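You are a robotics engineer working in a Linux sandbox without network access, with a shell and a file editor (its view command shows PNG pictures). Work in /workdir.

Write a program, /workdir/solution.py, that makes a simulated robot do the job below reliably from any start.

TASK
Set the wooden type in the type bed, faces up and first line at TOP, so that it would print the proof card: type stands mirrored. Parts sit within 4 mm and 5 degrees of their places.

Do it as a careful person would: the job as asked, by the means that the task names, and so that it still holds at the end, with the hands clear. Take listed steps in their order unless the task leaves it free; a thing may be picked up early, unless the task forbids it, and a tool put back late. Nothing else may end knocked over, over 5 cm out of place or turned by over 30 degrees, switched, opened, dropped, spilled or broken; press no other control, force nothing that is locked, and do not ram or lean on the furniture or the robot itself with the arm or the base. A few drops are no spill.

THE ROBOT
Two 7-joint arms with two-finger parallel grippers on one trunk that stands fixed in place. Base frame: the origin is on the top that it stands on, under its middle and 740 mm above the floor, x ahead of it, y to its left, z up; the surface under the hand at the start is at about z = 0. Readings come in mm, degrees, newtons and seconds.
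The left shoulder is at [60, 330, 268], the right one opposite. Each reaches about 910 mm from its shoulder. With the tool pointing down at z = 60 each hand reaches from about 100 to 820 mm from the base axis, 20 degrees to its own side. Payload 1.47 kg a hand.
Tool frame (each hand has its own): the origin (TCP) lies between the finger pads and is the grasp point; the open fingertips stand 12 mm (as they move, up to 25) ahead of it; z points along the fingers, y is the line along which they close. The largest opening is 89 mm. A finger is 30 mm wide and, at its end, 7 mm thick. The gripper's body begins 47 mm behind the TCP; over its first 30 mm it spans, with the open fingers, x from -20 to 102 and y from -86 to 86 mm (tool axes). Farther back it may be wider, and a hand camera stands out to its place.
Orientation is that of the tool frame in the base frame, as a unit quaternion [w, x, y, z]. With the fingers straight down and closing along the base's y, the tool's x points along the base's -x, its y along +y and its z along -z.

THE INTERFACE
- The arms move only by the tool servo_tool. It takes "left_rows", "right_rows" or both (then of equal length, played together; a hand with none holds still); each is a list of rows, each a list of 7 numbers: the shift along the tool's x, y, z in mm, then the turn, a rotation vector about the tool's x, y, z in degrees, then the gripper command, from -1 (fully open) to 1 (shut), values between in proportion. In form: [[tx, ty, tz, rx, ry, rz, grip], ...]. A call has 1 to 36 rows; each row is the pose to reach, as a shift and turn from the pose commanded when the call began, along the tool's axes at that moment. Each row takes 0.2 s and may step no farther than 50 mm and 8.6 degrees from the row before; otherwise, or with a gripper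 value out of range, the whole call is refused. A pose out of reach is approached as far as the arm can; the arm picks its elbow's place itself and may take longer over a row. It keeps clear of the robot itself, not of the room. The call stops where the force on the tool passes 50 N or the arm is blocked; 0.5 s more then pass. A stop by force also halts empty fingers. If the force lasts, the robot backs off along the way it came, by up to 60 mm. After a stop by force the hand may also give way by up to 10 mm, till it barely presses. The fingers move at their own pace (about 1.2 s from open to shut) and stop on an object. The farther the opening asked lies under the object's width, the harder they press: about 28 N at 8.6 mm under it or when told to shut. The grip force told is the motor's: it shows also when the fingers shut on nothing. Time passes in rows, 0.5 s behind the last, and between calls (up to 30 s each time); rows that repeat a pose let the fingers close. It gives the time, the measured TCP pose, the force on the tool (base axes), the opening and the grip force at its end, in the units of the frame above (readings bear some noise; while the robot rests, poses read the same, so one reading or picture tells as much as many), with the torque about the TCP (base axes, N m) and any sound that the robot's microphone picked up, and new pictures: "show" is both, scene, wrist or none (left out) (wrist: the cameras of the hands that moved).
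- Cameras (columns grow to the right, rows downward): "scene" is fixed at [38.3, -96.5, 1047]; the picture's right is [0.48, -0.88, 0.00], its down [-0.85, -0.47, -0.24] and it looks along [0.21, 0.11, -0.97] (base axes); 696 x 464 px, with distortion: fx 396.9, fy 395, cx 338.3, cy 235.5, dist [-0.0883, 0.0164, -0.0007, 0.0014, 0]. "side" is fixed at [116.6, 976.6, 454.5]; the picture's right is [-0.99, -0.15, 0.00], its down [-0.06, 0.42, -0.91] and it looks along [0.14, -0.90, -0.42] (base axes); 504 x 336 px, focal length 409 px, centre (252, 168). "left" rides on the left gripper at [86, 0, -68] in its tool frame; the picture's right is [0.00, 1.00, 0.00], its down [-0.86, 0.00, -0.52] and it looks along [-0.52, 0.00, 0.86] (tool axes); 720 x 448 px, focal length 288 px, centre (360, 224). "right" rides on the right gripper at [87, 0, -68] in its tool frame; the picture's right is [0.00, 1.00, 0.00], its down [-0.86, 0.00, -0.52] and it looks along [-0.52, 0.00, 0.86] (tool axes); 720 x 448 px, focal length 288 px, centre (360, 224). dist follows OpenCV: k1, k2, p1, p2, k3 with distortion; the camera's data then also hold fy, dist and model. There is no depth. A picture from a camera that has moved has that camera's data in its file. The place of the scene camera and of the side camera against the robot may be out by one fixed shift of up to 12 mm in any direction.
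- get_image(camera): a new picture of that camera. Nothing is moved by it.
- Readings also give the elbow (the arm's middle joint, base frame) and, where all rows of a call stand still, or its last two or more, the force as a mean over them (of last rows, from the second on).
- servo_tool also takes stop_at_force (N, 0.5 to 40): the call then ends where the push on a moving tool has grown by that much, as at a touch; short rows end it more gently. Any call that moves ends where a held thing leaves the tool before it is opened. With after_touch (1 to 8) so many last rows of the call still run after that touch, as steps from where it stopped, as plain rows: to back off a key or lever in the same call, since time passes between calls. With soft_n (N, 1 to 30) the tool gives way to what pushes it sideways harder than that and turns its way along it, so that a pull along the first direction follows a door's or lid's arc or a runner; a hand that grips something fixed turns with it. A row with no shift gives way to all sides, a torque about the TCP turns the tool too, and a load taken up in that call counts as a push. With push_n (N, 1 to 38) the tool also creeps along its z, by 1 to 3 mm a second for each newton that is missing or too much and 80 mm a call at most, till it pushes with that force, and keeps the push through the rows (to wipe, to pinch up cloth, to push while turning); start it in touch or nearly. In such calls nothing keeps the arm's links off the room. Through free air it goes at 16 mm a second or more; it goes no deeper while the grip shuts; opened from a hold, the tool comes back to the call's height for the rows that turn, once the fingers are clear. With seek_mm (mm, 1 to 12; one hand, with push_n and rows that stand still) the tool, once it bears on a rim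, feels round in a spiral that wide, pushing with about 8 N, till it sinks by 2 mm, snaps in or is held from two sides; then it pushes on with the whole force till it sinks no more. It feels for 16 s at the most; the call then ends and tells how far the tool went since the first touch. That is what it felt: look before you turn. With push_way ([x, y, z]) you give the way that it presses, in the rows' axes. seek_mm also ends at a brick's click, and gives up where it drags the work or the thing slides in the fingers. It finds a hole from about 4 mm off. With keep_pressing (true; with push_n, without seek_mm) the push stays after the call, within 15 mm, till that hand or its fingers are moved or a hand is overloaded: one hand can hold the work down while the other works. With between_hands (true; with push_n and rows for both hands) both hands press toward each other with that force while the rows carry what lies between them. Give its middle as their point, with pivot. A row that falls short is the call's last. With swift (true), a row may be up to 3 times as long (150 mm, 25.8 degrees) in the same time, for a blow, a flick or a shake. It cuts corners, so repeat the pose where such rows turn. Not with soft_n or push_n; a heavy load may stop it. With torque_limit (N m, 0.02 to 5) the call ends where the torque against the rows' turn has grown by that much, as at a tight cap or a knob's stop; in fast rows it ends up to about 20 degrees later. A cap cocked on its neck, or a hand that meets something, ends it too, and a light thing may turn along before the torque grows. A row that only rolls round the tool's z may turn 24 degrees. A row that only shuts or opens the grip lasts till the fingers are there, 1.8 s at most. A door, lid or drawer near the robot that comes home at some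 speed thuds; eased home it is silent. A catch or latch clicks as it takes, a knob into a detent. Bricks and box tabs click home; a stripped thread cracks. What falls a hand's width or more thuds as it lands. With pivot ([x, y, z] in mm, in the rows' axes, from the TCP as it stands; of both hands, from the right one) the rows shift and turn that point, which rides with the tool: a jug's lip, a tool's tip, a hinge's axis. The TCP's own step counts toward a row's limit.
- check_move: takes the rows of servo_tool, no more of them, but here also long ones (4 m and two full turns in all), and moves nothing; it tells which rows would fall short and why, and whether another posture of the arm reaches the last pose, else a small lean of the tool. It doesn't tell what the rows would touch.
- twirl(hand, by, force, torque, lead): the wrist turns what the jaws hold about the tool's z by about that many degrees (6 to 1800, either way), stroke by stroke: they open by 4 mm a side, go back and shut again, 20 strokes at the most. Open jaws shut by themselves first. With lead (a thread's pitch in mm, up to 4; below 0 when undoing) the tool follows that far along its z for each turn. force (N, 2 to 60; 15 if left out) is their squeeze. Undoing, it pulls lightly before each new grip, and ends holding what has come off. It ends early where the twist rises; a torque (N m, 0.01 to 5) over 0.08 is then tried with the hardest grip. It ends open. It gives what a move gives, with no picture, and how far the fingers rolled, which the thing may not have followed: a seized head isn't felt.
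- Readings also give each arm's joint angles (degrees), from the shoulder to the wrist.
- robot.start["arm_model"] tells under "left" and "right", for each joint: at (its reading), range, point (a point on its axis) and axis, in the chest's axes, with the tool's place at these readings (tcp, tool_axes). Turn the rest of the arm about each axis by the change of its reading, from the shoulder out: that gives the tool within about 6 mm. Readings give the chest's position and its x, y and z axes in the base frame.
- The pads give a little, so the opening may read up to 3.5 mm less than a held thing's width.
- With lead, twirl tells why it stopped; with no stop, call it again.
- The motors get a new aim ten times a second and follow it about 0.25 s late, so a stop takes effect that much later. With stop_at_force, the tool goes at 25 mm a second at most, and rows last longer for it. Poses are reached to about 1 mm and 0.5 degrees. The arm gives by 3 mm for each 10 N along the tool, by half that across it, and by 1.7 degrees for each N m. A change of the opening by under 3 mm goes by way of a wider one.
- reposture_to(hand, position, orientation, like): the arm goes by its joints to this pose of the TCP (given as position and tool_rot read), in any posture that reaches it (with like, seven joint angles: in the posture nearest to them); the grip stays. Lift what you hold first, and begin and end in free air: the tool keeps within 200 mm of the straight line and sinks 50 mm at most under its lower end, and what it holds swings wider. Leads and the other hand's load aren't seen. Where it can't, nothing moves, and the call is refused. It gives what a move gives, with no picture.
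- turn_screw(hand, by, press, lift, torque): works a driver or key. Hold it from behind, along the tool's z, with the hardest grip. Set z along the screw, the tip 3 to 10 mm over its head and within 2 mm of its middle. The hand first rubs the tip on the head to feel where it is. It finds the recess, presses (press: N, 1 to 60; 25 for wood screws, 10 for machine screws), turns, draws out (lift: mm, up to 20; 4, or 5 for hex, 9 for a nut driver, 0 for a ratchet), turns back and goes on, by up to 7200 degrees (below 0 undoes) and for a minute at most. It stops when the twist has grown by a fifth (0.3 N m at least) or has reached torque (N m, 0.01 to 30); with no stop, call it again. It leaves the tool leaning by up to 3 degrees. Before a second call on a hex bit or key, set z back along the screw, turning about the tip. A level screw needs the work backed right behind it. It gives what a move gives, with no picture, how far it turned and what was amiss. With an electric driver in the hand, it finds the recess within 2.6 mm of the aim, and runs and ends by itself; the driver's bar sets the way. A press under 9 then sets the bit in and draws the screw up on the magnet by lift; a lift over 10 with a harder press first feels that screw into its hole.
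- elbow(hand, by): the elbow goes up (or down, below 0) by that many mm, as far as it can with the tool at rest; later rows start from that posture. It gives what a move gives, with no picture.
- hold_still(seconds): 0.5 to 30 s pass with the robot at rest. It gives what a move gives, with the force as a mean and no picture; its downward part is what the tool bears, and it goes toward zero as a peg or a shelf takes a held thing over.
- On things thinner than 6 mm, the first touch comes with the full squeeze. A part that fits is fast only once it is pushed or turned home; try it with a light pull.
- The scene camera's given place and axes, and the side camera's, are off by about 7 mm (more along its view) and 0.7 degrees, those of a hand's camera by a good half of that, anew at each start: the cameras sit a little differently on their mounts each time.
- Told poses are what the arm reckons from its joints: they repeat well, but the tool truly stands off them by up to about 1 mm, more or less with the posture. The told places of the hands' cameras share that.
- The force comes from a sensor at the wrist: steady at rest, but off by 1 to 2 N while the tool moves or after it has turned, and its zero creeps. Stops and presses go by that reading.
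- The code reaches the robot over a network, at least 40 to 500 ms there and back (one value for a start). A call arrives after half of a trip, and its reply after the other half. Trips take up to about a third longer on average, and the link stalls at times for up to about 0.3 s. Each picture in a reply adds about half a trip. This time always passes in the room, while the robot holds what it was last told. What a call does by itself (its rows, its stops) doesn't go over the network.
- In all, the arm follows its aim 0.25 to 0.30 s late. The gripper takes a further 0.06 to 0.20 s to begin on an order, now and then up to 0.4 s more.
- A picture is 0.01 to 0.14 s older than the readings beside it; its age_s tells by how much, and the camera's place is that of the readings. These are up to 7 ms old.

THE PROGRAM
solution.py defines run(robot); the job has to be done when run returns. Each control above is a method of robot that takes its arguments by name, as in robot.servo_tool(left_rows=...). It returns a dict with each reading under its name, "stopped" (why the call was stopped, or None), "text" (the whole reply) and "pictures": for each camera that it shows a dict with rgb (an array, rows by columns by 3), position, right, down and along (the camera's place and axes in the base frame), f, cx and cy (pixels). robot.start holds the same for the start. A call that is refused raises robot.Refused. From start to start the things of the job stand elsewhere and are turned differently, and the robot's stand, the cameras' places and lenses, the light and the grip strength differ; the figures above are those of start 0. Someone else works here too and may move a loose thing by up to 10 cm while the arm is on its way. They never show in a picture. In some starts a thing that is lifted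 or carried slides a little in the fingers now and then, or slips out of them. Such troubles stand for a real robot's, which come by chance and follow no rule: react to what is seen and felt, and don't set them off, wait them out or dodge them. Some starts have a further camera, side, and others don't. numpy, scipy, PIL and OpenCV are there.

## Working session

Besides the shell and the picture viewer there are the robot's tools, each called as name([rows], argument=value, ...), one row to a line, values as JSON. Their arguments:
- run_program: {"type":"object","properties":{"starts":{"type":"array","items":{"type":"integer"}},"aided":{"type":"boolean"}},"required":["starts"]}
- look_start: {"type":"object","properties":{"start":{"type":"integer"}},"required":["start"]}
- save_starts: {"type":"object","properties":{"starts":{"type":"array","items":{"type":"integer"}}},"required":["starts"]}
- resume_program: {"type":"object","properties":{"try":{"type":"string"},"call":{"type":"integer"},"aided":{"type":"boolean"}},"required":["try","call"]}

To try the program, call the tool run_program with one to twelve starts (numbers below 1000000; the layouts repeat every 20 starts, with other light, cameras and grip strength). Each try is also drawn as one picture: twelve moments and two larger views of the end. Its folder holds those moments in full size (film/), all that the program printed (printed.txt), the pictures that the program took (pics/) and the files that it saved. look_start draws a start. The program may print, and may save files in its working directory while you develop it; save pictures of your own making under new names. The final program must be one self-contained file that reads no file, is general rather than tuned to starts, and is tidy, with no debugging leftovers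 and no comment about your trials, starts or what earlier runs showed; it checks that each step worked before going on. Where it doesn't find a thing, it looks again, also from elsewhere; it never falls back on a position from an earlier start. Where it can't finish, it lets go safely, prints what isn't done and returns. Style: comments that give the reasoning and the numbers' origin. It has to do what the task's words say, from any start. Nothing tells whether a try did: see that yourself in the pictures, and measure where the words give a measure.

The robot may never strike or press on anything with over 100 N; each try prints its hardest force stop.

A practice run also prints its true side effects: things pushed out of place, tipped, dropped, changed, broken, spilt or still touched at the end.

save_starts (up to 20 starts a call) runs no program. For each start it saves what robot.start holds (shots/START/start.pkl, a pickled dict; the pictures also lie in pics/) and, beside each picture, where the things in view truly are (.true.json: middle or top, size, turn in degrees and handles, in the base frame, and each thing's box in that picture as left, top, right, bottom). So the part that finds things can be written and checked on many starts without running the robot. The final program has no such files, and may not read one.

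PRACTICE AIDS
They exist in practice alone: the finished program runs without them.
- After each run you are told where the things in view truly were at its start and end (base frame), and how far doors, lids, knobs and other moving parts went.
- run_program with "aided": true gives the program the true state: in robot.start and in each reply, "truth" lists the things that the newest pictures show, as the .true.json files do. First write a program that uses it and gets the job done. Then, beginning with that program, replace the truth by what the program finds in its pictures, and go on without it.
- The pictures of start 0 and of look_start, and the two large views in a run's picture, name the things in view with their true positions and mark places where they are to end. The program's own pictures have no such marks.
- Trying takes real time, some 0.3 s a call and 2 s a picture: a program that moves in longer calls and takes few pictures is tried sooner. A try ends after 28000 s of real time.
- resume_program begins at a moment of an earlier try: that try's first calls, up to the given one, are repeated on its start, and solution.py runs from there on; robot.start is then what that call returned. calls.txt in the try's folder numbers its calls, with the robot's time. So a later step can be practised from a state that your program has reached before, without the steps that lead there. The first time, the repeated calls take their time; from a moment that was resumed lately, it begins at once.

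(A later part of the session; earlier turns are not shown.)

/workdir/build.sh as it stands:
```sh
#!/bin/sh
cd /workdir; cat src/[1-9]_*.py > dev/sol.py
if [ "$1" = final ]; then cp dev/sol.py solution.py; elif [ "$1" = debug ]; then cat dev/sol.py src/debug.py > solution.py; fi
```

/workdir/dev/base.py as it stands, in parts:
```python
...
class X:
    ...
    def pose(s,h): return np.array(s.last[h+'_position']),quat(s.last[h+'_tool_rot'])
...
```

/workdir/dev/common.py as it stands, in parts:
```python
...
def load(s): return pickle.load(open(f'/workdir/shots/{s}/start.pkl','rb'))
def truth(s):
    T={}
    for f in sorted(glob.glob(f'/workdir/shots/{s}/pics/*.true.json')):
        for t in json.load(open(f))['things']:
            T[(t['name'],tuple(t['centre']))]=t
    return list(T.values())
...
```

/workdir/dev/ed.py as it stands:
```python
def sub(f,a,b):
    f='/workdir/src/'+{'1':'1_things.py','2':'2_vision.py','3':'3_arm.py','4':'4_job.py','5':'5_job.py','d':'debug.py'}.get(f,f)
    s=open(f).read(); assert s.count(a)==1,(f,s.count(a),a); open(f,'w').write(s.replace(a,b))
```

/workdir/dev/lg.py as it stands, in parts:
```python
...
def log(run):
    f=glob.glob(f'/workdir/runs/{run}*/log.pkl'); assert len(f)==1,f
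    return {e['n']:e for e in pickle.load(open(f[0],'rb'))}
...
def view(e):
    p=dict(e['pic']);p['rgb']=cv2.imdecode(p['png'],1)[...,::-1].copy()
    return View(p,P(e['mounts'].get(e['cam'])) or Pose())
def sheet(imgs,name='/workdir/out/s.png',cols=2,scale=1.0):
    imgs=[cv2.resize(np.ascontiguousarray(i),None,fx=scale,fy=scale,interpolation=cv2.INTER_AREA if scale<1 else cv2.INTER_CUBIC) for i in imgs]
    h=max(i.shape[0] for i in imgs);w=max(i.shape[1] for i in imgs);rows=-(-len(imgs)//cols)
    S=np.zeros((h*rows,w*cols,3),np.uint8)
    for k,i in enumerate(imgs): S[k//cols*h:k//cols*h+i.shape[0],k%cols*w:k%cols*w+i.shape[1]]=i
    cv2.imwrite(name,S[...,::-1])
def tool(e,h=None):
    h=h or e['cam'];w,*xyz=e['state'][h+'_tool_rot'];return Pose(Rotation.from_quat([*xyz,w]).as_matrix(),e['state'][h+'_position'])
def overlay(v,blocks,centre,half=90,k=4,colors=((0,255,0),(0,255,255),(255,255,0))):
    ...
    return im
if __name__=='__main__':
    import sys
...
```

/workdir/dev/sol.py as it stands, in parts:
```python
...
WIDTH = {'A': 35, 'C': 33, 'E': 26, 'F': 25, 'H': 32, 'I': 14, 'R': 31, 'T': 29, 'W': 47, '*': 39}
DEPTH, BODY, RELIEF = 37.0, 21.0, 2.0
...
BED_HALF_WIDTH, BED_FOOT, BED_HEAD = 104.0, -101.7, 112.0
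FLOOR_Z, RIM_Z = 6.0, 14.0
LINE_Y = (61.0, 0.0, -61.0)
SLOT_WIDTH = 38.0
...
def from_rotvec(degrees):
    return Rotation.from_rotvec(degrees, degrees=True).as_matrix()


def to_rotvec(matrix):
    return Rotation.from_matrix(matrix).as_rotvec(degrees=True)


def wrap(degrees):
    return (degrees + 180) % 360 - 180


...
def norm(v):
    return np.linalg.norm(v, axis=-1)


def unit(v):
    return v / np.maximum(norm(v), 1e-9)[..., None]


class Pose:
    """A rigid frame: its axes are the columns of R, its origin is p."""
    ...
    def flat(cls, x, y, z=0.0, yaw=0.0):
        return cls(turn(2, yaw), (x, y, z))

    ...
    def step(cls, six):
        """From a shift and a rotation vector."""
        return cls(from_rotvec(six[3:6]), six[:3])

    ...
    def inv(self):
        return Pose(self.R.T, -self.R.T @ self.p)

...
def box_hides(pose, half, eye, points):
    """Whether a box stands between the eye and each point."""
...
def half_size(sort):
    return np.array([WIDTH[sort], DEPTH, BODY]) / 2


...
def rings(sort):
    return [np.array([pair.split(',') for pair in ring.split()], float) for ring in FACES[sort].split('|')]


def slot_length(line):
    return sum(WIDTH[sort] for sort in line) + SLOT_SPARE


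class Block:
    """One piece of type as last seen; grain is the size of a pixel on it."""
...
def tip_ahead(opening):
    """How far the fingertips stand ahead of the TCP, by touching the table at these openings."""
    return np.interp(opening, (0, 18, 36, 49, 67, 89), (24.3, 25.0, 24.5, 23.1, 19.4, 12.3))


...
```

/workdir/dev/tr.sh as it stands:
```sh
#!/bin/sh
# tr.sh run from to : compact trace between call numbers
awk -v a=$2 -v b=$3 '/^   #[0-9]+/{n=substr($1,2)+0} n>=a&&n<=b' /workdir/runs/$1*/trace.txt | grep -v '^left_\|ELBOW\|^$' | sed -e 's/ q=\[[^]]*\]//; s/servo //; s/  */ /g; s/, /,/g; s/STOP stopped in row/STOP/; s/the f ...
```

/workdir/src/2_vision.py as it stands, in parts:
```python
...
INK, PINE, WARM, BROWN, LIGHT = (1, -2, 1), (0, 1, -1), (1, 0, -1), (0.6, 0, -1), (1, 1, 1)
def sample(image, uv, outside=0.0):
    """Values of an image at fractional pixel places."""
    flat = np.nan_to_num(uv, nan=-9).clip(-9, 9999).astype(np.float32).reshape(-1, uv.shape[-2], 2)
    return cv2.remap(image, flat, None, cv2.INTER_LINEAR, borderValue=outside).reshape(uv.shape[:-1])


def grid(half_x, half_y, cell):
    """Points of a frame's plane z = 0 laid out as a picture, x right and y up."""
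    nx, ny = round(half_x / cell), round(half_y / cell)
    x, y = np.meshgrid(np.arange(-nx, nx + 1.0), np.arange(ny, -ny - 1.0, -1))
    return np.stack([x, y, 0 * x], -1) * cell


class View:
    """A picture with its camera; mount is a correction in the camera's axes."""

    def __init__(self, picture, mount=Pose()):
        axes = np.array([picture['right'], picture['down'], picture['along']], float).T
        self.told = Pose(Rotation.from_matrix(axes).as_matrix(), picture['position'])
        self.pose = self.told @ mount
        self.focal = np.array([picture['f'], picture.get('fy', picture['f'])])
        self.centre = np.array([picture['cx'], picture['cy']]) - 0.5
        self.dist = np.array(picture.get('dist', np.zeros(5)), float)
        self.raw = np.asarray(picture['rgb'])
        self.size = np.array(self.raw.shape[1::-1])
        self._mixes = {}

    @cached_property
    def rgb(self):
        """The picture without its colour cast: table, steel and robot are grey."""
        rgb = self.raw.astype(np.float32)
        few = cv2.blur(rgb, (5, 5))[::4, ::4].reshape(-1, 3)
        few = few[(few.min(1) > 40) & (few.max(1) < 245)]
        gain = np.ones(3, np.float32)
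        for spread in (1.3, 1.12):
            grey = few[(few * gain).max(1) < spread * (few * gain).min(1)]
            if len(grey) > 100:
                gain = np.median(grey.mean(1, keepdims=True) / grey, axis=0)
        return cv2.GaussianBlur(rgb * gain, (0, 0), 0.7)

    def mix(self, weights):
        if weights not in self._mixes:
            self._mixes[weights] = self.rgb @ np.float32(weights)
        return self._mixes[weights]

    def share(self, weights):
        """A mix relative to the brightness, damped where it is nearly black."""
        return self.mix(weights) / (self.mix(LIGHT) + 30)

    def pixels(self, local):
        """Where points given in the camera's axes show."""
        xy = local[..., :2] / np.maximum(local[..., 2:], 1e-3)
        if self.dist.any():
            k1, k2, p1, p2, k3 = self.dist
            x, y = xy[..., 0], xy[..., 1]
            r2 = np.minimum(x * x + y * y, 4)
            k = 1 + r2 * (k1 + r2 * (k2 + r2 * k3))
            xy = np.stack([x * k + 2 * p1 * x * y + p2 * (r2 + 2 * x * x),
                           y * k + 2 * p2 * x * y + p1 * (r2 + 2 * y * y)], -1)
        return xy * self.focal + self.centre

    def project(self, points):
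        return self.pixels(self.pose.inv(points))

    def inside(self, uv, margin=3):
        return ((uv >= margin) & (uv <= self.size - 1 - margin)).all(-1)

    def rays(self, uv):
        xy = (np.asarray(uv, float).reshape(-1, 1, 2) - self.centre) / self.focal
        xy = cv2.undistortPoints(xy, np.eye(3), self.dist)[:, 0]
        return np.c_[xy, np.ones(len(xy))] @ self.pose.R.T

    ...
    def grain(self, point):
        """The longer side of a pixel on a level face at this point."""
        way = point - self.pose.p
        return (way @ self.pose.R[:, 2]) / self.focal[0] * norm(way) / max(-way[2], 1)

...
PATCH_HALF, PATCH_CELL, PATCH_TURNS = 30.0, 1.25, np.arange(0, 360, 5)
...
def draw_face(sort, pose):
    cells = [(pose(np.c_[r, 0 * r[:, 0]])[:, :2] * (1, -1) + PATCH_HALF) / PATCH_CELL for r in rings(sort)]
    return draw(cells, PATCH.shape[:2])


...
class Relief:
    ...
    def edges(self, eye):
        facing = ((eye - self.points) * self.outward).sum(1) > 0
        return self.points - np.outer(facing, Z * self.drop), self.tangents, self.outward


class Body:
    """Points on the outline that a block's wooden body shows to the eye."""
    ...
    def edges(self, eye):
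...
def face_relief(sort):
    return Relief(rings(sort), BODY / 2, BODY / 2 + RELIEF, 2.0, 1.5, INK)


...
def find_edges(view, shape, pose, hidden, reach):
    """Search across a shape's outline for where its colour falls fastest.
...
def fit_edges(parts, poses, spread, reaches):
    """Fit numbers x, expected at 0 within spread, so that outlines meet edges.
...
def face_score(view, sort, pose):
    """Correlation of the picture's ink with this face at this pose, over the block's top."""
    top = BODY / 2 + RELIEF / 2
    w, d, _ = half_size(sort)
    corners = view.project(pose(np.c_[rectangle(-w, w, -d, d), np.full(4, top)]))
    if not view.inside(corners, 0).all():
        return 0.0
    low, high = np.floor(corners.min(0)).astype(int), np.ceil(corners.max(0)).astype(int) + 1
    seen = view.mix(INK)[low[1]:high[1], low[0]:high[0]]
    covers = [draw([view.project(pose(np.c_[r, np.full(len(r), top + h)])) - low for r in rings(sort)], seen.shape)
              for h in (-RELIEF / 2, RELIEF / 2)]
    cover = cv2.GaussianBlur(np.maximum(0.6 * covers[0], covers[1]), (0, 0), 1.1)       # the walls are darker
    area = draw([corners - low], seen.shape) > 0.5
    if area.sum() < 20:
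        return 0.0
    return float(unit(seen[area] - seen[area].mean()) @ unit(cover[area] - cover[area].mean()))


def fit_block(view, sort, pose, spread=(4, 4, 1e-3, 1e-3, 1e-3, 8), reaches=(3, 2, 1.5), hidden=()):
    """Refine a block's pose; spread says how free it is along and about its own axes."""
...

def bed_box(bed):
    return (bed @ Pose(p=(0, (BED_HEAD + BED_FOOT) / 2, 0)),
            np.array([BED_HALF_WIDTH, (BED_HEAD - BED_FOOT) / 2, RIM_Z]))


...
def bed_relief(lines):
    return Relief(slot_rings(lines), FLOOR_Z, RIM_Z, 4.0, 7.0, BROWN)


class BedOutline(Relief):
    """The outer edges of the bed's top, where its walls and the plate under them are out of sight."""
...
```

View /workdir/out/s.png

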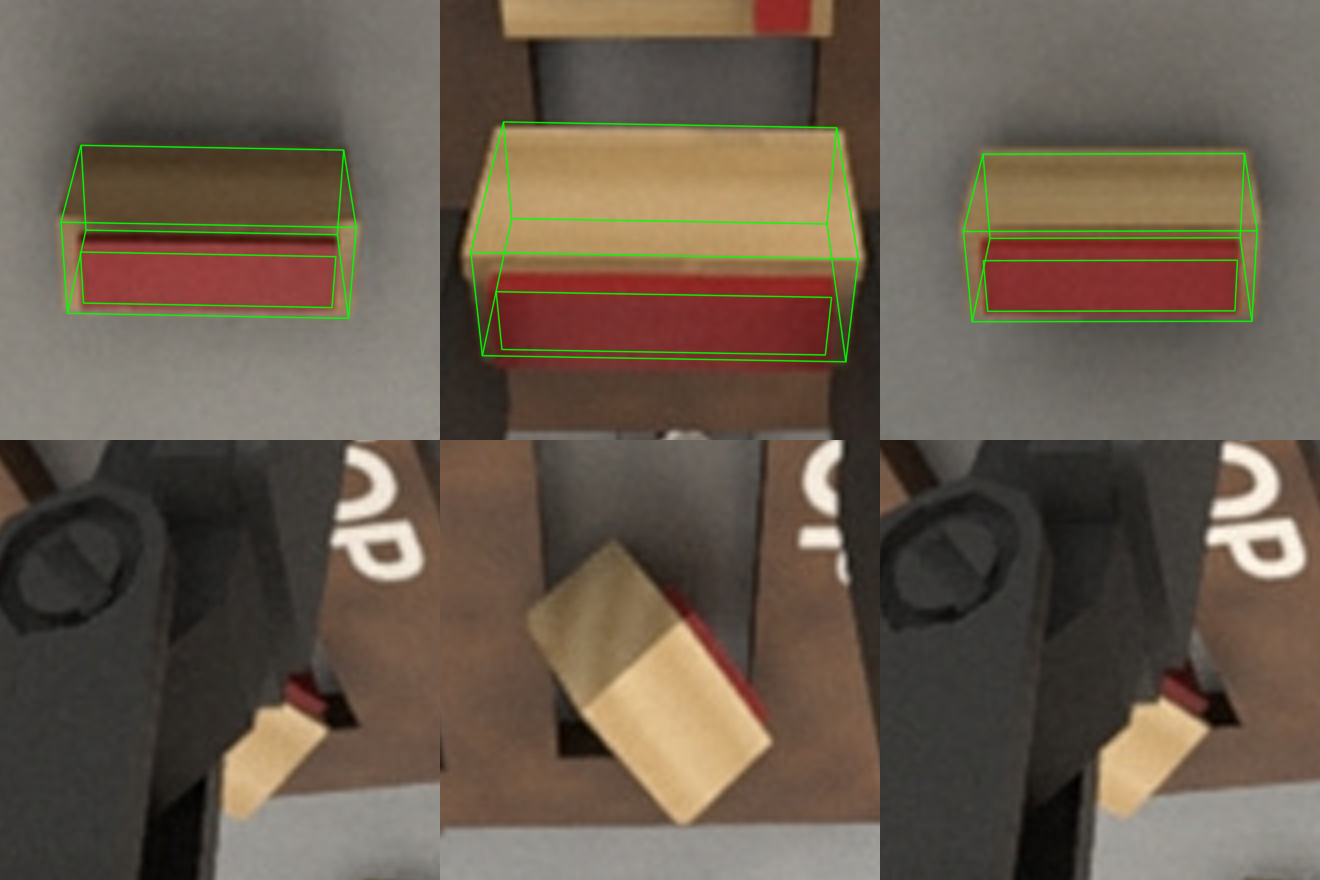

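```bash
cd /workdir/dev && python - <<'E'
from ed import sub
sub('1',"'I': '-3.9,16 -3.9,-16 3.9,-16 3.9,16'","'I': '-5,16 -5,-16 5,-16 5,16'")
sub('1',"104.0, -101.7, 112.0","102.3, -100.0, 110.2")
sub('1',"(61.0, 0.0, -61.0)","(60.0, 0.0, -60.0)")
sub('1',"SLOT_WIDTH = 38.0","SLOT_WIDTH = 37.8")
sub('1',"SLOT_SPARE = 4.0 ","SLOT_SPARE = 2.4 ")
sub('d',"""[('EXTRA', k, v) for k, v in r.items() if k not in s.start and k not in ('stopped', 'text')] or '')""","""[('EXTRA', k[:60], v) for k, v in r.items() if k not in s.start and not any(w in k for w in ('stopped', 'text', 'mean force', 'allow a turn'))] or '')""")
E
../build.sh; cat > meas.py <<'E'
from lg import *
lines=('CRAFT','WITH*','HEART')
BEDS={'008_start0':(329,130,0,-90),'008_start1':(329,130,0,-90),'008_start4':(329,130,0,-90),'008_start7':(324.3,142,0,-135),'007':(329,-70,0,-90)}
def fingers(e):
    w=e['state'][e['cam']+'_width']
    return [(tool(e) @ Pose(p=(0, side * (w / 2 + 10), tip_ahead(w) - 48)), np.array([17, 12, 50])) for side in (1, -1)]
def resid(v,sh,pose,hid=()):
    pts,uv,ac=find_edges(v,sh,v.pose.inv@pose,hid,2)
    if not len(pts): return np.zeros((0,7))
    P0,T0,O0=sh.edges((pose.inv@v.pose).p)
    O=unit(O0[[norm(P0-p).argmin() for p in pts]])
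    r=((uv-v.project(pose(pts)))*ac).sum(1);sc=((v.project(pose(pts+0.1*O))-v.project(pose(pts)))*ac).sum(1)/0.1
    return np.c_[pts,O[:,:2],r/sc,sc]
if __name__=='__main__':
  R=[];R2=[];M={}
  for run,b in BEDS.items():
    L=log(run);bed=Pose.flat(*b)
    for h in ('left','right'):
        es=[e for e in L.values() if e['cam']==h and not e['mounts'][h] and e['state'][h+'_position'][2]<120]
        parts=[(view(e),bed_relief(lines),fingers(e)) for e in es]
        x=fit_edges(parts, lambda x: [(v.told @ Pose.step(x)).inv @ bed @ Pose.flat(x[6], x[7], 0, x[8]) for v, *_ in parts],(4, 4, 4, 0.4, 0.4, 0.4, 10, 10, 3), (24, 16, 8, 4, 3, 2))
        print(run,h,x);M[run,h]=x[:6]
        for v,sh,hid in parts:
            v.pose=v.told@Pose.step(x);B=bed@Pose.flat(x[6], x[7], 0, x[8]);loc=v.pose.inv@B
            B=B@Pose.step(fit_edges([(v,sh,hid)],lambda x:[loc@Pose.step(x)],(2,2,2,.5,.5,.5),(3,2,2)))
            R.append(resid(v,sh,B,hid));R2.append(resid(v,BedOutline(),B,hid))
  pickle.dump(M,open('mounts.pkl','wb'))
  R=np.vstack(R);R2=np.vstack(R2)
  for y in LINE_Y:
    for o in ((1,0),(-1,0),(0,1),(0,-1)):
        print(y,o,[(z,m.sum(),round(float(np.median(R[m,5])),2)) for z in (14,6) for m in [(abs(R[:,1]-y)<25)&(norm(R[:,3:5]-o)<.1)&(R[:,2]==z)] if m.sum()])
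  for o in ((1,0),(-1,0),(0,1),(0,-1)):
    m=norm(R2[:,3:5]-o)<.1;print('outer',o,m.sum(),np.median(R2[m,5]))
E
python meas.py | sed 's/np.int64//g'
```

```text
008_start0 left [ 3.49 -5.36 -0.23 -0.37 -0.28 -0.07  1.04  0.81 -0.07]
008_start0 right [-0.83  0.63 -5.72 -0.22  0.05  0.01  1.01  0.86 -0.09]
008_start1 left [ 2.59 -1.94 -2.5  -0.05 -0.09 -0.02 -1.67 -1.09  0.57]
008_start1 right [-2.33 -4.02  3.73 -0.05  0.12  0.04 -0.04  0.03  0.02]
008_start4 left [ 3.45  2.07  4.86 -0.25  0.32  0.05 -0.14 -1.45 -0.05]
008_start4 right [ 0.52 -2.43 -1.07 -0.05 -0.03 -0.01  1.48 -1.09 -0.07]
008_start7 left [ 2.45 -1.98  1.03  0.39 -0.11 -0.03 -0.57  0.52  0.04]
008_start7 right [ 2.42 -3.92  1.28 -0.29 -0.2  -0.05  0.02 -0.19  0.23]
007 left [-0.84 -1.7   5.98 -0.37  0.07  0.02  0.97 -0.65 -0.08]
007 right [ 2.29  0.2  -3.24 -0.14 -0.2  -0.05  0.4   0.04  0.13]
60.0 (1, 0) [(6, (118), 0.23)]
60.0 (-1, 0) [(6, (115), 0.19)]
60.0 (0, 1) [(14, (718), 0.07)]
60.0 (0, -1) [(6, (584), 0.01)]
0.0 (1, 0) [(6, (120), 0.24)]
0.0 (-1, 0) [(6, (120), 0.2)]
0.0 (0, 1) [(14, (38), 0.66), (6, (721), 0.17)]
0.0 (0, -1) [(6, (760), 0.3)]
-60.0 (1, 0) [(6, (112), -0.02)]
-60.0 (-1, 0) [(6, (116), 0.02)]
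-60.0 (0, 1) [(6, (566), 0.06)]
-60.0 (0, -1) [(14, (720), 0.04)]
outer (1, 0) 859 -0.2562773477877225
outer (-1, 0) 887 -0.37947807837450476
outer (0, 1) 670 -0.26375315078687456
outer (0, -1) 679 -0.11105089158599568
```

```bash
cd /workdir/dev && python - <<'E'
from ed import sub
sub('1',"102.3, -100.0, 110.2","102.0, -100.0, 110.0")
sub('1',"37.0, 21.0, 2.0","37.0, 21.3, 2.0")
E
../build.sh; cat > meas2.py <<'E'
from meas import *
M=pickle.load(open('mounts.pkl','rb'))
def srt(t): return '*' if 'heart' in t['name'] else t['name'].split()[1].upper()
F={s:[] for s in WIDTH};B={s:[] for s in WIDTH};S={s:[] for s in WIDTH};E=[];H={s:[] for s in WIDTH}
for run in BEDS:
    L=log(run)
    for n,e in L.items():
        if e['cam']=='scene' or (n>215 and run in('007','008_start4')) or e['state'][e['cam']+'_position'][2]>120: continue
        v=view(e);v.pose=v.told@Pose.step(M[run,e['cam']])
        for t in e['truth']:
            if 'block' not in t['name']: continue
            s=srt(t)
            if t['foot_top_z'][0]>20 and e['held'][e['cam']]:
                p0=P(e['held'][e['cam']][1]);T=tool(e)
                b=fit_block(v,s,T@p0,(3, 0.5, 3, 0.3, 4, 0.4),(6,3,2,1.5));h=T.inv@b.pose
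                H[s].append([*(h.p-p0.p),to_rotvec(h.R@p0.R.T)[1],b.score]);continue
            if t['tilt']>0 or t['foot_top_z'][0] not in (0,6): continue
            p=Pose.flat(*t['centre'][:2],t['foot_top_z'][0]+BODY/2,t['yaw'])
            if v.grain(p.p)>0.85 or not v.inside(v.project(p.p),60): continue
            b=fit_block(v,s,p,reaches=(6,3,2,1.5),hidden=fingers(e))
            if any(box_hides(*f,v.pose.p,p(grid(18,18,6))).any() for f in fingers(e)): continue
            S[s].append(b.score);E.append([*(b.pose.p-p.p)[:2],wrap(b.pose.yaw-p.yaw)])
            F[s].append(resid(v,face_relief(s),b.pose))
            if t['foot_top_z'][0]==0: B[s].append(resid(v,Body(s),b.pose))
print('pos err sd',np.std(E,0),np.abs(E).max(0))
pickle.dump(F,open('F.pkl','wb'))
for s in WIDTH:
    R=np.vstack(F[s]);print(s,len(S[s]),'score min/med %.3f %.3f'%(min(S[s]),np.median(S[s])),'held',np.mean(H[s],0) if H[s] else '', 'foot/top %.2f %.2f'%tuple(np.median(R[m,5]) for m in (R[:,2]<11.5,R[:,2]>11.5)))
    out=[]
    for ring in rings(s):
        for a,b in zip(ring,np.roll(ring,-1,0)):
            u=unit(b-a);d=R[:,:2]-a;m=(abs(d@[u[1],-u[0]])<0.01)&(d@u>0)&(d@u<norm(b-a))
            out.append(np.median(R[m,5]) if m.any() else np.nan)
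    print('   ',np.array(out).round(1).tolist())
print('held sd',np.vstack([h for h in H.values() if h]).std(0))
E
python meas2.py
```

```text
pos err sd [0.91 0.97 1.62] [ 3.54  3.75 17.93]
A 53 score min/med 0.000 0.988 held [ 0.74  0.08  0.39 -0.2   0.92] foot/top -0.24 -0.19
    [-0.2, -0.2, 0.3, -0.2, 0.3, -0.2, -0.2, -0.2, -0.3, -0.3, -0.2]
C 34 score min/med -0.145 0.987 held [ 0.37  0.29  0.73 -2.26  0.96] foot/top -0.03 -0.01
    [0.1, -0.1, -0.0, 0.1, 0.0, -0.2, -0.2, -0.3, -0.1, -0.1, -0.2, -0.3, -0.4, -0.4, -0.4, -0.4, -0.1, 0.3, 0.1, 0.1, 0.1, -0.0, -0.1, -0.1, 0.1, 0.2, 0.2, 0.1, -0.0, 0.2, 0.1]
E 78 score min/med 0.000 0.985 held [ 0.94 -0.31 -0.26 -2.31  0.93] foot/top -0.06 -0.06
    [0.1, -0.0, -0.0, 0.1, -0.1, -0.2, -0.1, -0.1, 0.0, -0.1, 0.0, -0.1]
F 49 score min/med 0.000 0.987 held [ 1.2  -0.03  0.98 -1.51  0.95] foot/top -0.07 -0.09
    [-0.1, -0.0, -0.2, -0.1, -0.1, -0.0, -0.1, -0.1, -0.1, -0.1]
H 83 score min/med -0.430 0.987 held [ 0.61  0.11  0.81 -0.85  0.9 ] foot/top -0.07 -0.08
    [-0.1, -0.1, -0.1, -0.2, -0.0, -0.1, -0.1, -0.1, -0.0, 0.0, -0.1, -0.1]
I 56 score min/med 0.925 0.981 held [ 1.02  0.24 -0.72 -2.69  0.89] foot/top -0.02 -0.06
    [-0.0, -0.0, -0.0, -0.3]
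R 81 score min/med 0.000 0.986 held [ 1.3   0.04  0.27 -0.81  0.92] foot/top -0.17 -0.12
    [-0.1, 0.1, -0.1, -0.2, -0.2, -0.3, -0.2, 0.0, 0.1, -0.2, -0.1, -0.2, -0.1, -0.0, -0.2, -0.3, -0.1, -0.2, -0.1, -0.3, -0.2]
T 140 score min/med -0.106 0.990 held [ 0.81  0.03 -0.16 -1.72  0.95] foot/top -0.10 -0.09
    [0.0, -0.0, -0.1, -0.1, -0.1, -0.0, -0.0, -0.1]
W 4 score min/med 0.000 0.490 held  foot/top -0.19 -0.24
    [-0.3, -0.2, -0.1, -0.6, -0.2, -0.1, -0.1, -0.2, -0.3, -0.1, -0.4, -0.1, -0.2]
* 41 score min/med 0.000 0.989 held [ 1.19 -0.03  0.87 -1.52  0.96] foot/top -0.08 -0.03
    [0.3, 0.2, 0.1, -0.4, 0.0, 0.3, 0.4, 0.2, 0.1, 0.0, 0.0, -0.1, -0.1, -0.0, -0.3, -0.5, -0.1, -0.1, -0.2, 0.0, 0.2, 0.2]
held sd [0.9  0.41 1.01 0.99 0.03]
```

```bash
cd /workdir/dev && cat > moved.py <<'E'
from lg import *
import sys,os
for d in sorted(glob.glob(f'/workdir/runs/{sys.argv[1]}*')):
    L=log(os.path.basename(d)+'/../'+os.path.basename(d)) if 0 else {e['n']:e for e in pickle.load(open(d+'/log.pkl','rb'))}
    from common import truth
    s=int(d.split('start')[1]);known=[(t['name'],np.array(t['centre'])) for t in truth(s%20)]
    print(d)
    for n,e in L.items():
        for t in e['truth'] or []:
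            c=np.array(t['centre'])
            if not any(k==t['name'] and norm(c-p)<3 for k,p in known):
                known.append((t['name'],c))
                if c[2]<16 or 'card' in t['name'] or t['tilt']>5: print('  ',n,e['state']['clock'],t['name'][:9],c,t['yaw'],t['tilt'])
E
python moved.py 008; cd ..; dev/tr.sh 008_start7 140 142 150;  dev/tr.sh 008_start7 284 334 120 | grep -v "^ #" | head -30; dev/tr.sh 008_start0 376 389 120
```

```text
/workdir/runs/008_start0
   202 360.9 letter e  [311. 409.  12.] 76.0 0
   234 417.4 heart typ [313. 427.  12.] 101.0 0
   283 508.9 letter r  [313. 431.  12.] 46.0 0
   322 580.4 letter t  [ 272. -170.   12.] 104.0 0
   370 647.8 letter a  [ 289. -169.   12.] -78.0 0
   428 745.7 letter i  [328. -52.  12.] 77.0 0
/workdir/runs/008_start1
   224 389.2 letter a  [358. 485.  12.] 63.0 0
   259 448.5 letter t  [ 290. -172.   12.] -21.0 0
   315 518.5 letter t  [ 209. -108.   12.] -3.0 0
   354 585.6 letter r  [309. 432.  12.] -111.0 0
   440 739.6 letter i  [329. -49.  12.] 77.0 0
/workdir/runs/008_start4
   101 185.1 letter t  [504. 490.  12.] -40.0 0
   106 196.2 letter t  [526. 498.  12.] -40.0 0
   115 210.9 letter f  [389.  90.  21.] 26.0 121
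/workdir/runs/008_start7
   152 255.8 letter h  [214.  29.  12.] -152.0 0
   202 337.9 letter t  [324. 398.  12.] 3.0 0
   237 395.4 letter t  [324. 368.  12.] -87.0 0
   337 543.2 letter c  [325. 369.  12.] -141.0 0
 #140 l n=24 t=242.0 [239.8,143.6,71.6] F=[-0.5,0.3,0.0] w=36.8/27.6 [('EXTRA',"left joints allow a turn about the tool's z of",[310.0,-80.0])]
 #141 elbow l n=0 t=243.5 [239.9,143.7,71.6] F=[-0.3,0.2,-0.2] w=36.8/27.8 [('EXTRA','left hand out of reach,approached as far as the arm can','row 1'
 #142 pic left
sight_held(left,view) = False H d [0. 0. 0. 0. 0. 0.] s 1.000
sight_bed(left,view) = [325.9 141.7 0. ]@-135.1 d [-0.94 1.53 0. 0.01 -0.1 -0.29]
observe(view) = (H[236.5 140.7 16.5]@-134.8g0.5s0.99,E[257.6 161.9 16.5]@-134.5g0.5s0.99,T[322.4 138.5 16.5]@-135.4g0.7s
observe_bed(left,view) = [325.9 141.7 0. ]@-135.1 FORME T[ 4.1 -1.4] F[0.3 0.7] *[0.1 0.8] H[-0.3 0.8] T[0.8 1.2] T[-0.2
set_block(left,A/L2/0) = True 
choose() = (Grip(left I[265.5 321.1]@95.6g1.3s0.94 tool [269.1 321.5 33.4]@5.6 z[-0.2 -0. -1. ] open 26.0 -> [0. 0. 1.])
observe(view) = (T[328.2 225.9 16.5]@-135.1g0.6s0.96,R[306. 203.4 16.5]@-134.9g0.7s0.96,I[267.2 317.1]@95.5g0.7s0.89) 
choose() = (Grip(left T[328.2 225.9 16.5]@-135.1g0.6s0.96 tool [328.2 225.9 40.4]@44.9 open 49.0 -> T/L2/-1),0.00) 
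observe(view) = (*[369.9 183.7 16.5]@-135.5g0.7s0.97,T[326.8 228.6 16.5]@-135.2g0.7s0.99,T[413.8 141. 16.5]@-134.3g0.8s0
choose() = (Grip(left *[369.9 183.7 16.5]@-135.5g0.7s0.97 tool [369.9 183.7 40.4]@44.5 open 49.0 -> */L1/-1),0.00) 
observe(view) = (*[368.2 185. 16.5]@-135.1g0.7s0.98,T[412.6 142. 16.5]@-134.8g0.7s0.98,T[325.5 229.7 16.5]@-135.4g0.7s0.
choose() = (Grip(left F[393.7 121.3 16.5]@-135.6g1.0s0.97 tool [390.1 117.8 40.4]@44.4 open 49.0 -> F/L0/-1),0.00) 
observe(view) = (*[368. 186.8 16.5]@-136.9g0.6s0.98,T[411.9 143.9 16.5]@-135.2g0.5s0.99,T[324.2 231.9 16.5]@-135.3g0.7s0
choose() = (Grip(left I[267.2 317.1]@95.5g0.7s0.89 tool [270.8 317.5 33.4]@5.5 z[-0.2 -0. -1. ] open 26.0 -> [0. 0. 1.])
observe(view) = (T[328.2 226.5 16.5]@-134.9g0.6s0.97,R[306.1 204.1 16.5]@-134.7g0.7s0.97,I[267.4 317.2]@95.4g0.7s0.88) 
choose() = (Grip(left T[328.2 226.5 16.5]@-134.9g0.6s0.97 tool [328.2 226.5 40.4]@45.1 open 49.0 -> T/L2/-1),0.00) 
observe(view) = (*[369.9 183.9 16.5]@-135.0g0.7s0.97,T[326.7 228.7 16.5]@-135.2g0.7s0.98,T[413.8 141.2 16.5]@-134.6g0.8s
choose() = (Grip(left T[413.8 141.2 16.5]@-134.6g0.8s0.97 tool [413.8 141.2 40.4]@45.4 open 49.0 -> T/L0/-1),0.00) 
observe(view) = (*[367.7 186. 16.5]@-135.9g0.7s0.99,T[324.1 231.2 16.5]@-134.5g0.9s0.95,T[411.4 143.3 16.5]@-135.0g0.7s0
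choose() = (Grip(left I[267.4 317.2]@95.4g0.7s0.88 tool [271. 317.5 33.4]@5.4 z[-0.2 -0. -1. ] open 26.0 -> [0. 0. 1.]),
observe(view) = (T[328.2 226.3 16.5]@-135.1g0.6s0.97,R[306.1 203.9 16.5]@-134.5g0.7s0.97) 
choose() = (Grip(left T[328.2 226.3 16.5]@-135.1g0.6s0.97 tool [328.2 226.3 40.4]@44.9 open 49.0 -> T/L2/-1),0.00) 
observe(view) = (*[369.7 183.6 16.5]@-135.2g0.7s0.97,T[326.5 228.5 16.5]@-135.2g0.7s0.99,T[413.6 140.9 16.5]@-134.8g0.8s
choose() = (Grip(left *[369.7 183.6 16.5]@-135.2g0.7s0.97 tool [369.7 183.6 40.4]@44.8 open 49.0 -> */L1/-1),0.00) 
observe(view) = (*[368.3 185.2 16.5]@-135.0g0.7s0.98,T[325.7 229.7 16.5]@-135.3g0.7s0.99,T[412.4 142.4 16.5]@-134.7g0.7s
choose() = (Grip(left C[ 96.7 224.8]@141.9g0.9s0.98 tool [103.4 219.6 34.6]@-38.1 z[-0.4 0.3 -0.9] open 49.0 -> [0. 0. 1
observe(view) = (C[ 96.5 223.5]@141.8g0.9s0.97) 
choose() = (Grip(left C[ 96.5 223.5]@141.8g0.9s0.97 tool [103.1 218.3 34.6]@-38.2 z[-0.4 0.3 -0.9] open 49.0 -> [0. 0. 1
take(Grip(left C[ 96.5 223.5]@141.8g0.9s0.97 tool [103.1 218.3 34.6]@-38.2 z[-0.4 0.3 -0.9] open 49.0 -> [0. 0. 1.])) = 
put_down(left,[0. 0. 1.]) = None 
choose() = (Grip(left C[323.6 368.1 10.7]@-141.2g1.0s1.00 tool [323.6 368.2 34.6]@38.8 open 49.0 -> C/L0/1),0.00) 
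 #376 r n=13 t=658.1 [267.9,128.8,72.1] F=[-0.2,0.2,-0.3] w=36.9/27.6 [('EXTRA',"right joints allow a turn about the too
 #377 pic right
sight_held(right,view) = True A d [ 0.4 0.31 0.38 0.03 -0.38 -0.04] s 0.916
sight_bed(right,view) = [330.7 129.3 0.5]@-90.1 d [-0.28 0.8 0.45 0.01 -0. -0.03]
observe(view) = (*[331.4 191.1 16.5]@-89.8g0.5s0.98,T[269.7 192.3 16.5]@-90.1g0.4s0.99,F[392.3 163.9 16.5]@-89.4g0.7s0.9
observe_bed(right,view) = [330.7 129.3 0.5]@-90.1 FORME T[0.2 0.8] F[2. 1.4] A[1.7 2.1] R[ 0.2 -0.5] C[ 0.8 -0.6] *[1. 1
 #378 r n=17 t=662.7 [264.8,127.7,47.9] F=[-0.3,-0.5,0.1] w=36.9/28.2 [('EXTRA',"right joints allow a turn about the too
 #379 r n=14 t=666.2 [269.2,128.0,44.1] F=[2.5,0.5,0.2] w=36.9/27.7 [('EXTRA',"right joints allow a turn about the tool'
 #380 r n=5 t=667.9 [268.5,127.7,74.9] F=[0.1,0.2,-0.7] w=36.9/27.5 [('EXTRA',"right joints allow a turn about the tool'
 #382 r n=4 t=669.6 [267.9,128.5,71.8] F=[-0.1,0.1,-0.5] w=36.9/28.1 [('EXTRA',"right joints allow a turn about the tool
 #383 pic right
sight_held(right,view) = True A d [ 0.04 0.33 0.04 0. -0.4 0.03] s 0.916
sight_bed(right,view) = [331.2 128.9 0.5]@-90.1 d [ 0.11 1.38 0.46 0.02 -0. -0.03]
observe(view) = (*[331.4 191.4 16.5]@-89.5g0.5s0.98,T[269.6 192.4 16.5]@-90.4g0.4s0.99,R[269.3 161.6 16.5]@-89.8g0.5s0.9
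observe_bed(right,view) = [331.2 128.9 0.5]@-90.1 FORME T[0.2 0.8] F[1.7 1. ] A[1.5 2.2] R[0.7 1.4] C[ 0.8 -0.6] *[0.7 1
 #384 r n=17 t=674.2 [272.9,128.0,47.3] F=[0.2,0.2,-0.5] w=36.9/28.4 [('EXTRA',"right joints allow a turn about the tool
 #385 r n=14 t=677.7 [269.3,128.0,43.1] F=[0.9,-0.2,0.0] w=36.9/27.9 [('EXTRA',"right joints allow a turn about the tool
 #386 r n=4 t=679.2 [269.2,128.1,40.7] F=[0.5,0.0,-0.6] w=36.9/28.0 [('EXTRA',"right joints allow a turn about the tool'
 #387 r n=4 t=680.9 [269.1,128.1,40.6] F=[0.1,-0.1,-0.1] w=43.9/0.0 [('EXTRA','left_mean force',[-0.08,-0.18,-0.07]),('E
 #388 r n=5 t=682.6 [269.0,128.2,82.4] F=[0.5,0.1,-0.6] w=43.9/0.0 [('EXTRA',"right joints allow a turn about the tool's
 #389 pic right
sight_bed(right,view) = [331.1 129.1 0.2]@-90.0 d [-0.06 1.22 0.23 0. -0.01 0.05]
observe(view) = (*[331.5 191.2 16.5]@-89.8g0.5s0.99,T[269.8 192.5 16.5]@-90.0g0.5s0.99,T[392.5 192. 16.5]@-89.7g0.6s0.99
observe_bed(right,view) = [331.1 129.1 0.2]@-90.0 FORME T[0.9 1.5] F[1.8 1.3] A[1.5 1.9] R[1. 1.6] C[ 0.8 -0.6] *[0.8 1.
set_block(right,A/L2/0) = True 
choose() = (Grip(right I[132.9 37.7]@64.6g1.4s0.92 tool [137.4 47.2 34.4]@64.6 open 49.0 -> I/L1/-1),0.00) 
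```

```bash
cd /workdir/dev && python - <<'E'
from ed import sub
sub('2','''    def pixels(self, local):''','''    @cached_property
    def stuff(self):
        """How much each pixel looks like the blocks' pale wood, and like ink, in any light.

        The hue is about -0.45 on pale wood, 0.15 on the bed and 0.85 on ink.
        """
        hue = self.mix(INK) / (self.mix(WARM).clip(0) + 15)
        return ((-0.08 - hue) / 0.17).clip(0, 1) * (self.share(WARM) > 0.04), ((hue - 0.15) / 0.45).clip(0, 1)

    def pixels(self, local):''')
sub('2',"seen = view.mix(INK)[low[1]:high[1], low[0]:high[0]]","seen = view.stuff[1][low[1]:high[1], low[0]:high[0]]")
sub('2',"np.maximum(0.6 * covers[0], covers[1]), (0, 0), 1.1)       # the walls are darker","np.maximum(*covers), (0, 0), 0.8)")
sub('2','''def bed_box(bed):''','''@cache
def inked(sort):
    return draw_face(sort, Pose()) > 0.5


def cast(sort, R, p, eye, rays):
    """For a stack of poses of a block: how far each ray goes to it (or inf), and whether it meets ink."""
    half = (half_size(sort) + Z * RELIEF / 4).astype(np.float32)[:, None]
    start = (np.einsum('nij,ni->nj', R, eye - p) - Z * RELIEF / 4).astype(np.float32)[..., None]
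    way = np.swapaxes(R, 1, 2).astype(np.float32) @ rays.T.astype(np.float32) + np.float32(1e-7)
    middle, spread = -start / way, half / abs(way)
    enter = (middle - spread).max(1)
    hit = enter < (middle + spread).min(1)
    x, y, z = np.moveaxis(start + way * np.where(hit, enter, 0)[:, None], 1, 0)
    row, column = (((PATCH_HALF + v.clip(-PATCH_HALF, PATCH_HALF)) / PATCH_CELL + 0.5).astype(int) for v in (-y, x))
    return np.where(hit, enter, np.inf), hit & (z > half[2] - 0.01) & inked(sort)[row, column]


class Evidence:
    """What a picture shows round a point that the table, the bed and the known blocks don't account for."""

    def __init__(self, view, point, radius, bed, lines, blocks):
        self.eye = view.pose.p
        way = point - self.eye
        side = unit(np.cross(view.pose.R[:, 1], way))
        fan = way + grid(radius, radius, radius / 24) @ np.array([side, np.cross(side, unit(way)), way])
        self.rays = unit(fan.reshape(-1, 3))
        uv = view.project(self.eye + self.rays)
        seen = np.array([sample(stuff, uv) for stuff in view.stuff])
        fall = np.maximum(-self.rays[:, 2], 1e-3)
        at_rim = bed.inv(self.eye + self.rays * ((self.eye[2] - RIM_Z) / fall)[:, None])
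        self.depth = (self.eye[2] - bed_height(lines, at_rim)) / fall
        known = 0 * seen
        for block in blocks:
            (depth,), (ink,) = cast(block.sort, block.pose.R[None], block.pose.p[None], self.eye, self.rays)
            known = np.where(depth < self.depth, [~ink, ink], known)
            self.depth = np.minimum(depth, self.depth)
        clear = view.inside(uv)
        for box in view.fingers:
            clear &= ~box_hides(*box, self.eye, self.eye + self.rays * norm(way))
        # By how much wood, or ink, would match the pixel better than what is known.
        self.gain = np.array([((seen - known) ** 2 - (seen - stuff[:, None]) ** 2).sum(0) for stuff in np.eye(2)]) * clear

    def score(self, sort, R, p):
        depth, ink = cast(sort, R, p, self.eye, self.rays)
        return (np.where(ink, self.gain[1], self.gain[0]) * (depth < self.depth + 1)).sum(1)


def fit_fallen(evidence, sort, point):
    """A block that may lie any way up near a point; its score is the share of the evidence that it explains.

    Random poses are tried and the best ones refined by ever smaller random steps.
    """
    random = np.random.default_rng(0)
    quarter_turns = Rotation.create_group('O').as_matrix()

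    def rate(R, p):
        return np.concatenate([sum(e.score(sort, R[k:k + 50], p[k:k + 50]) for e in evidence) for k in range(0, len(R), 50)])

    def refine(R, p, count, sizes):
        scores = rate(R, p)
        best = scores.argsort()[::-1][:count]
        R, p, scores = R[best], p[best], scores[best]
        for size in sizes:
            R2, p2 = from_rotvec(random.normal(0, 2.5 * size, p.shape)) @ R, p + random.normal(0, size, p.shape)
            scores2 = rate(R2, p2)
            better = scores2 > scores
            R[better], p[better], scores[better] = R2[better], p2[better], scores2[better]
        best = scores.argsort()[::-1]
        return R[best], p[best]

    R, p = refine(Rotation.random(600, random).as_matrix(), np.tile(point, (600, 1)), 40, np.geomspace(4, 1, 50))
    # A box looks much the same after quarter turns, so those are tried as well.
    R, p = refine((R[:3, None] @ quarter_turns).reshape(-1, 3, 3), p[:3].repeat(24, 0), 24, np.geomspace(2, 0.7, 40))
    R, p = refine(R, p, 5, np.geomspace(1, 0.2, 80))
    return Block(sort, Pose(R[0], p[0]), 0.0, rate(R, p)[0] / sum(e.gain.max(0).clip(0).sum() + 1 for e in evidence))


def bed_height(lines, points):
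    """The height of the bed, or of the table, under points given in the bed's frame."""
    x, y = abs(points[..., 0]), points[..., 1]
    height = RIM_Z * ((x < BED_HALF_WIDTH) & (y > BED_FOOT) & (y < BED_HEAD))
    for line, middle in zip(lines, LINE_Y):
        height[(x < slot_length(line) / 2) & (abs(y - middle) < SLOT_WIDTH / 2)] = FLOOR_Z
    return height


def bed_box(bed):''')
sub('2','''    """A picture with its camera; mount is a correction in the camera's axes."""

    def __init__(self, picture, mount=Pose()):
''','''    """A picture with its camera.  mount is a correction in the camera's axes; fingers are boxes before it."""

    def __init__(self, picture, mount=Pose(), fingers=()):
        self.fingers = list(fingers)
''')
E
../build.sh; python meas2.py | grep -v "^    " | cut -c1-75
cat > t3.py <<'E'
from meas import *
import time
M=pickle.load(open('mounts.pkl','rb'))
def srt(t): return '*' if 'heart' in t['name'] else t['name'].split()[1].upper()
ims=[]
for run,ns,s in (('008_start4',(115,118),'F'),('007',(135,142,145),'T')):
    L=log(run);bed=Pose.flat(*BEDS[run]);vs=[]
    T={tuple(t['centre']):t for n in ns for t in L[n]['truth'] if 'block' in t['name']}.values()
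    t=[t for t in T if srt(t)==s and t['tilt']>2][0];print(t)
    blocks=[Block(srt(u),Pose.flat(*u['centre'][:2],u['foot_top_z'][0]+BODY/2,u['yaw'])) for u in T if u is not t and u['centre'][2]<20]
    for n in ns:
        e=L[n];v=view(e);v.pose=v.told@Pose.step(M[run,e['cam']]);v.fingers=fingers(e)
        if e['held'][e['cam']]: continue
        vs.append(v)
    c=np.array(t['centre'])+(4.,-3,3)
    t0=time.time();b=fit_fallen([Evidence(v,c,42,bed,lines,blocks) for v in vs],s,c)
    print(time.time()-t0,b.score,b.box[0].p,b.pose.yaw,np.degrees(np.arccos(b.pose.R[2,2])))
    ims+=[overlay(v,[(s,b.pose)],c,55,3) for v in vs]
sheet(ims,cols=4)
E
python t3.py
```

```text
pos err sd [0.91 0.97 1.62] [ 3.54  3.75 17.93]
A 53 score min/med 0.000 0.983 held [ 0.74  0.08  0.39 -0.2   0.95] foot/to
C 34 score min/med -0.140 0.977 held [ 0.37  0.29  0.73 -2.26  0.98] foot/t
E 78 score min/med 0.000 0.950 held [ 0.94 -0.31 -0.26 -2.31  0.96] foot/to
F 49 score min/med 0.000 0.980 held [ 1.2  -0.03  0.98 -1.51  0.98] foot/to
H 83 score min/med -0.434 0.977 held [ 0.61  0.11  0.81 -0.85  0.95] foot/t
I 56 score min/med 0.851 0.960 held [ 1.02  0.24 -0.72 -2.69  0.94] foot/to
R 81 score min/med 0.000 0.975 held [ 1.3   0.04  0.27 -0.81  0.95] foot/to
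T 140 score min/med -0.067 0.988 held [ 0.81  0.03 -0.16 -1.72  0.98] foot/
W 4 score min/med 0.000 0.490 held  foot/top -0.19 -0.24
* 41 score min/med 0.000 0.983 held [ 1.19 -0.03  0.87 -1.52  0.98] foot/to
held sd [0.9  0.41 1.01 0.99 0.02]
{'name': 'letter f type block', 'centre': [389.0, 90.0, 21.0], 'size': [25.0, 37.0, 23.0], 'yaw': 26.0, 'tilt': 121, 'foot_top_z': [5.0, 38.0]}
0.44687867164611816 0.030742357349008435 [387.71  66.43 -16.74] -25.745426795432905 109.6987116379949
{'name': 'letter t type block', 'centre': [390.0, -9.0, 21.0], 'size': [29.0, 37.0, 23.0], 'yaw': -89.0, 'tilt': 13, 'foot_top_z': [6.0, 37.0]}
0.38465142250061035 0.5698810825150618 [391.82 -11.58  18.3 ] -83.70019157125981 4.168920149419465
```

View /workdir/out/s.png

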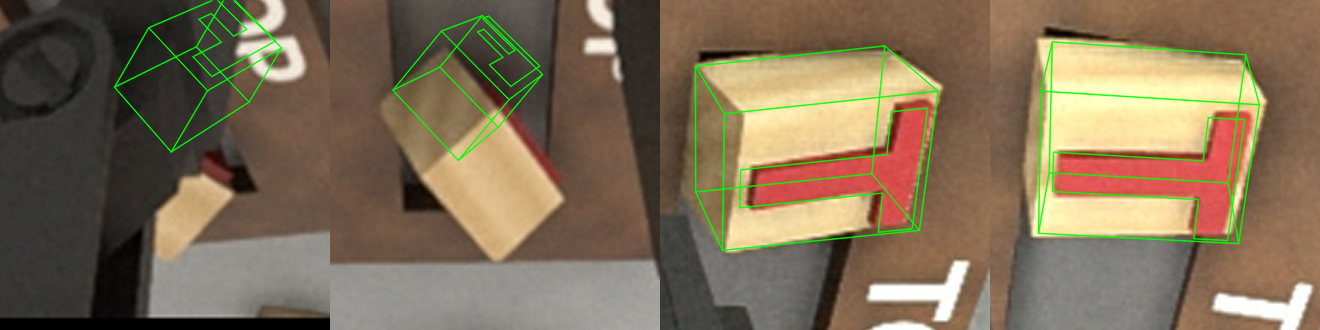

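```bash
cd /workdir/dev && cat > t4.py <<'E'
from meas import *
M=pickle.load(open('mounts.pkl','rb'))
def srt(t): return '*' if 'heart' in t['name'] else t['name'].split()[1].upper()
D={}
for run in BEDS:
    L=log(run);bed=Pose.flat(*BEDS[run])
    for n,e in L.items():
        if e['cam']=='scene' or (n>215 and run in('007','008_start4')) or e['state'][e['cam']+'_position'][2]>120: continue
        v=view(e);v.pose=v.told@Pose.step(M[run,e['cam']]);d=D.setdefault((run,e['cam']),{'pine':[],'bed':[],'table':[]})
        def add(k,pts):
            ok=v.inside(v.project(pts))
            for f in fingers(e): ok&=~box_hides(f[0],f[1]+12,v.pose.p,pts)
            uv=np.round(v.project(pts[ok])).astype(int);d[k].append(v.rgb[uv[:,1],uv[:,0]])
        if e['held'][e['cam']]: continue
        if norm((v.pose.p-bed.p)[:2])<150: add('bed',bed(np.vstack([grid(90,1,2).reshape(-1,3)+(0,-94,14),grid(1,90,2).reshape(-1,3)+(97,0,14)])))
        for t in e['truth']:
            if 'block' not in t['name'] or t['tilt']>0 or t['foot_top_z'][0]!=0: continue
            s=srt(t);p=Pose.flat(*t['centre'][:2],BODY/2,t['yaw'])
            if v.grain(p.p)>0.85 or not v.inside(v.project(p.p),60): continue
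            b=fit_block(v,s,p,reaches=(6,3,2,1.5))
            if b.score<0.9: continue
            eye=b.pose.inv(v.pose.p);h=b.half
            for i in (0,1):
                if abs(eye[i])>60:
                    g=np.random.uniform(-.6,.6,(60,3));g[:,i]=np.sign(eye[i]);add('pine',b.pose(g*h))
                    g[:,2]=-1;g[:,i]*=1.4;add('table',b.pose(g*h))
im=np.full((800,1250,3),255,np.uint8)
for k,(key,d) in enumerate(D.items()):
    o=np.array([k%5*250+40,k//5*400+330])
    for c,col in (('table',(128,128,128)),('pine',(0,160,0)),('bed',(0,0,255))):
        if not d[c]: continue
        x=np.vstack(d[c]);L=x.sum(1)+30
        for u,w in zip((x[:,0]-x[:,1])/L,(x[:,1]-x[:,2])/L): cv2.circle(im,(int(o[0]+u*1000),int(o[1]-w*1000)),1,col,-1)
    cv2.line(im,tuple(o),tuple(o+(200,-200)),(0,0,0));cv2.putText(im,key[0]+key[1],tuple(o+(-20,40)),0,.5,(0,0,0))
cv2.imwrite('/workdir/out/s.png',im[100:])
E
python t4.py
```

```text
(no output)
```

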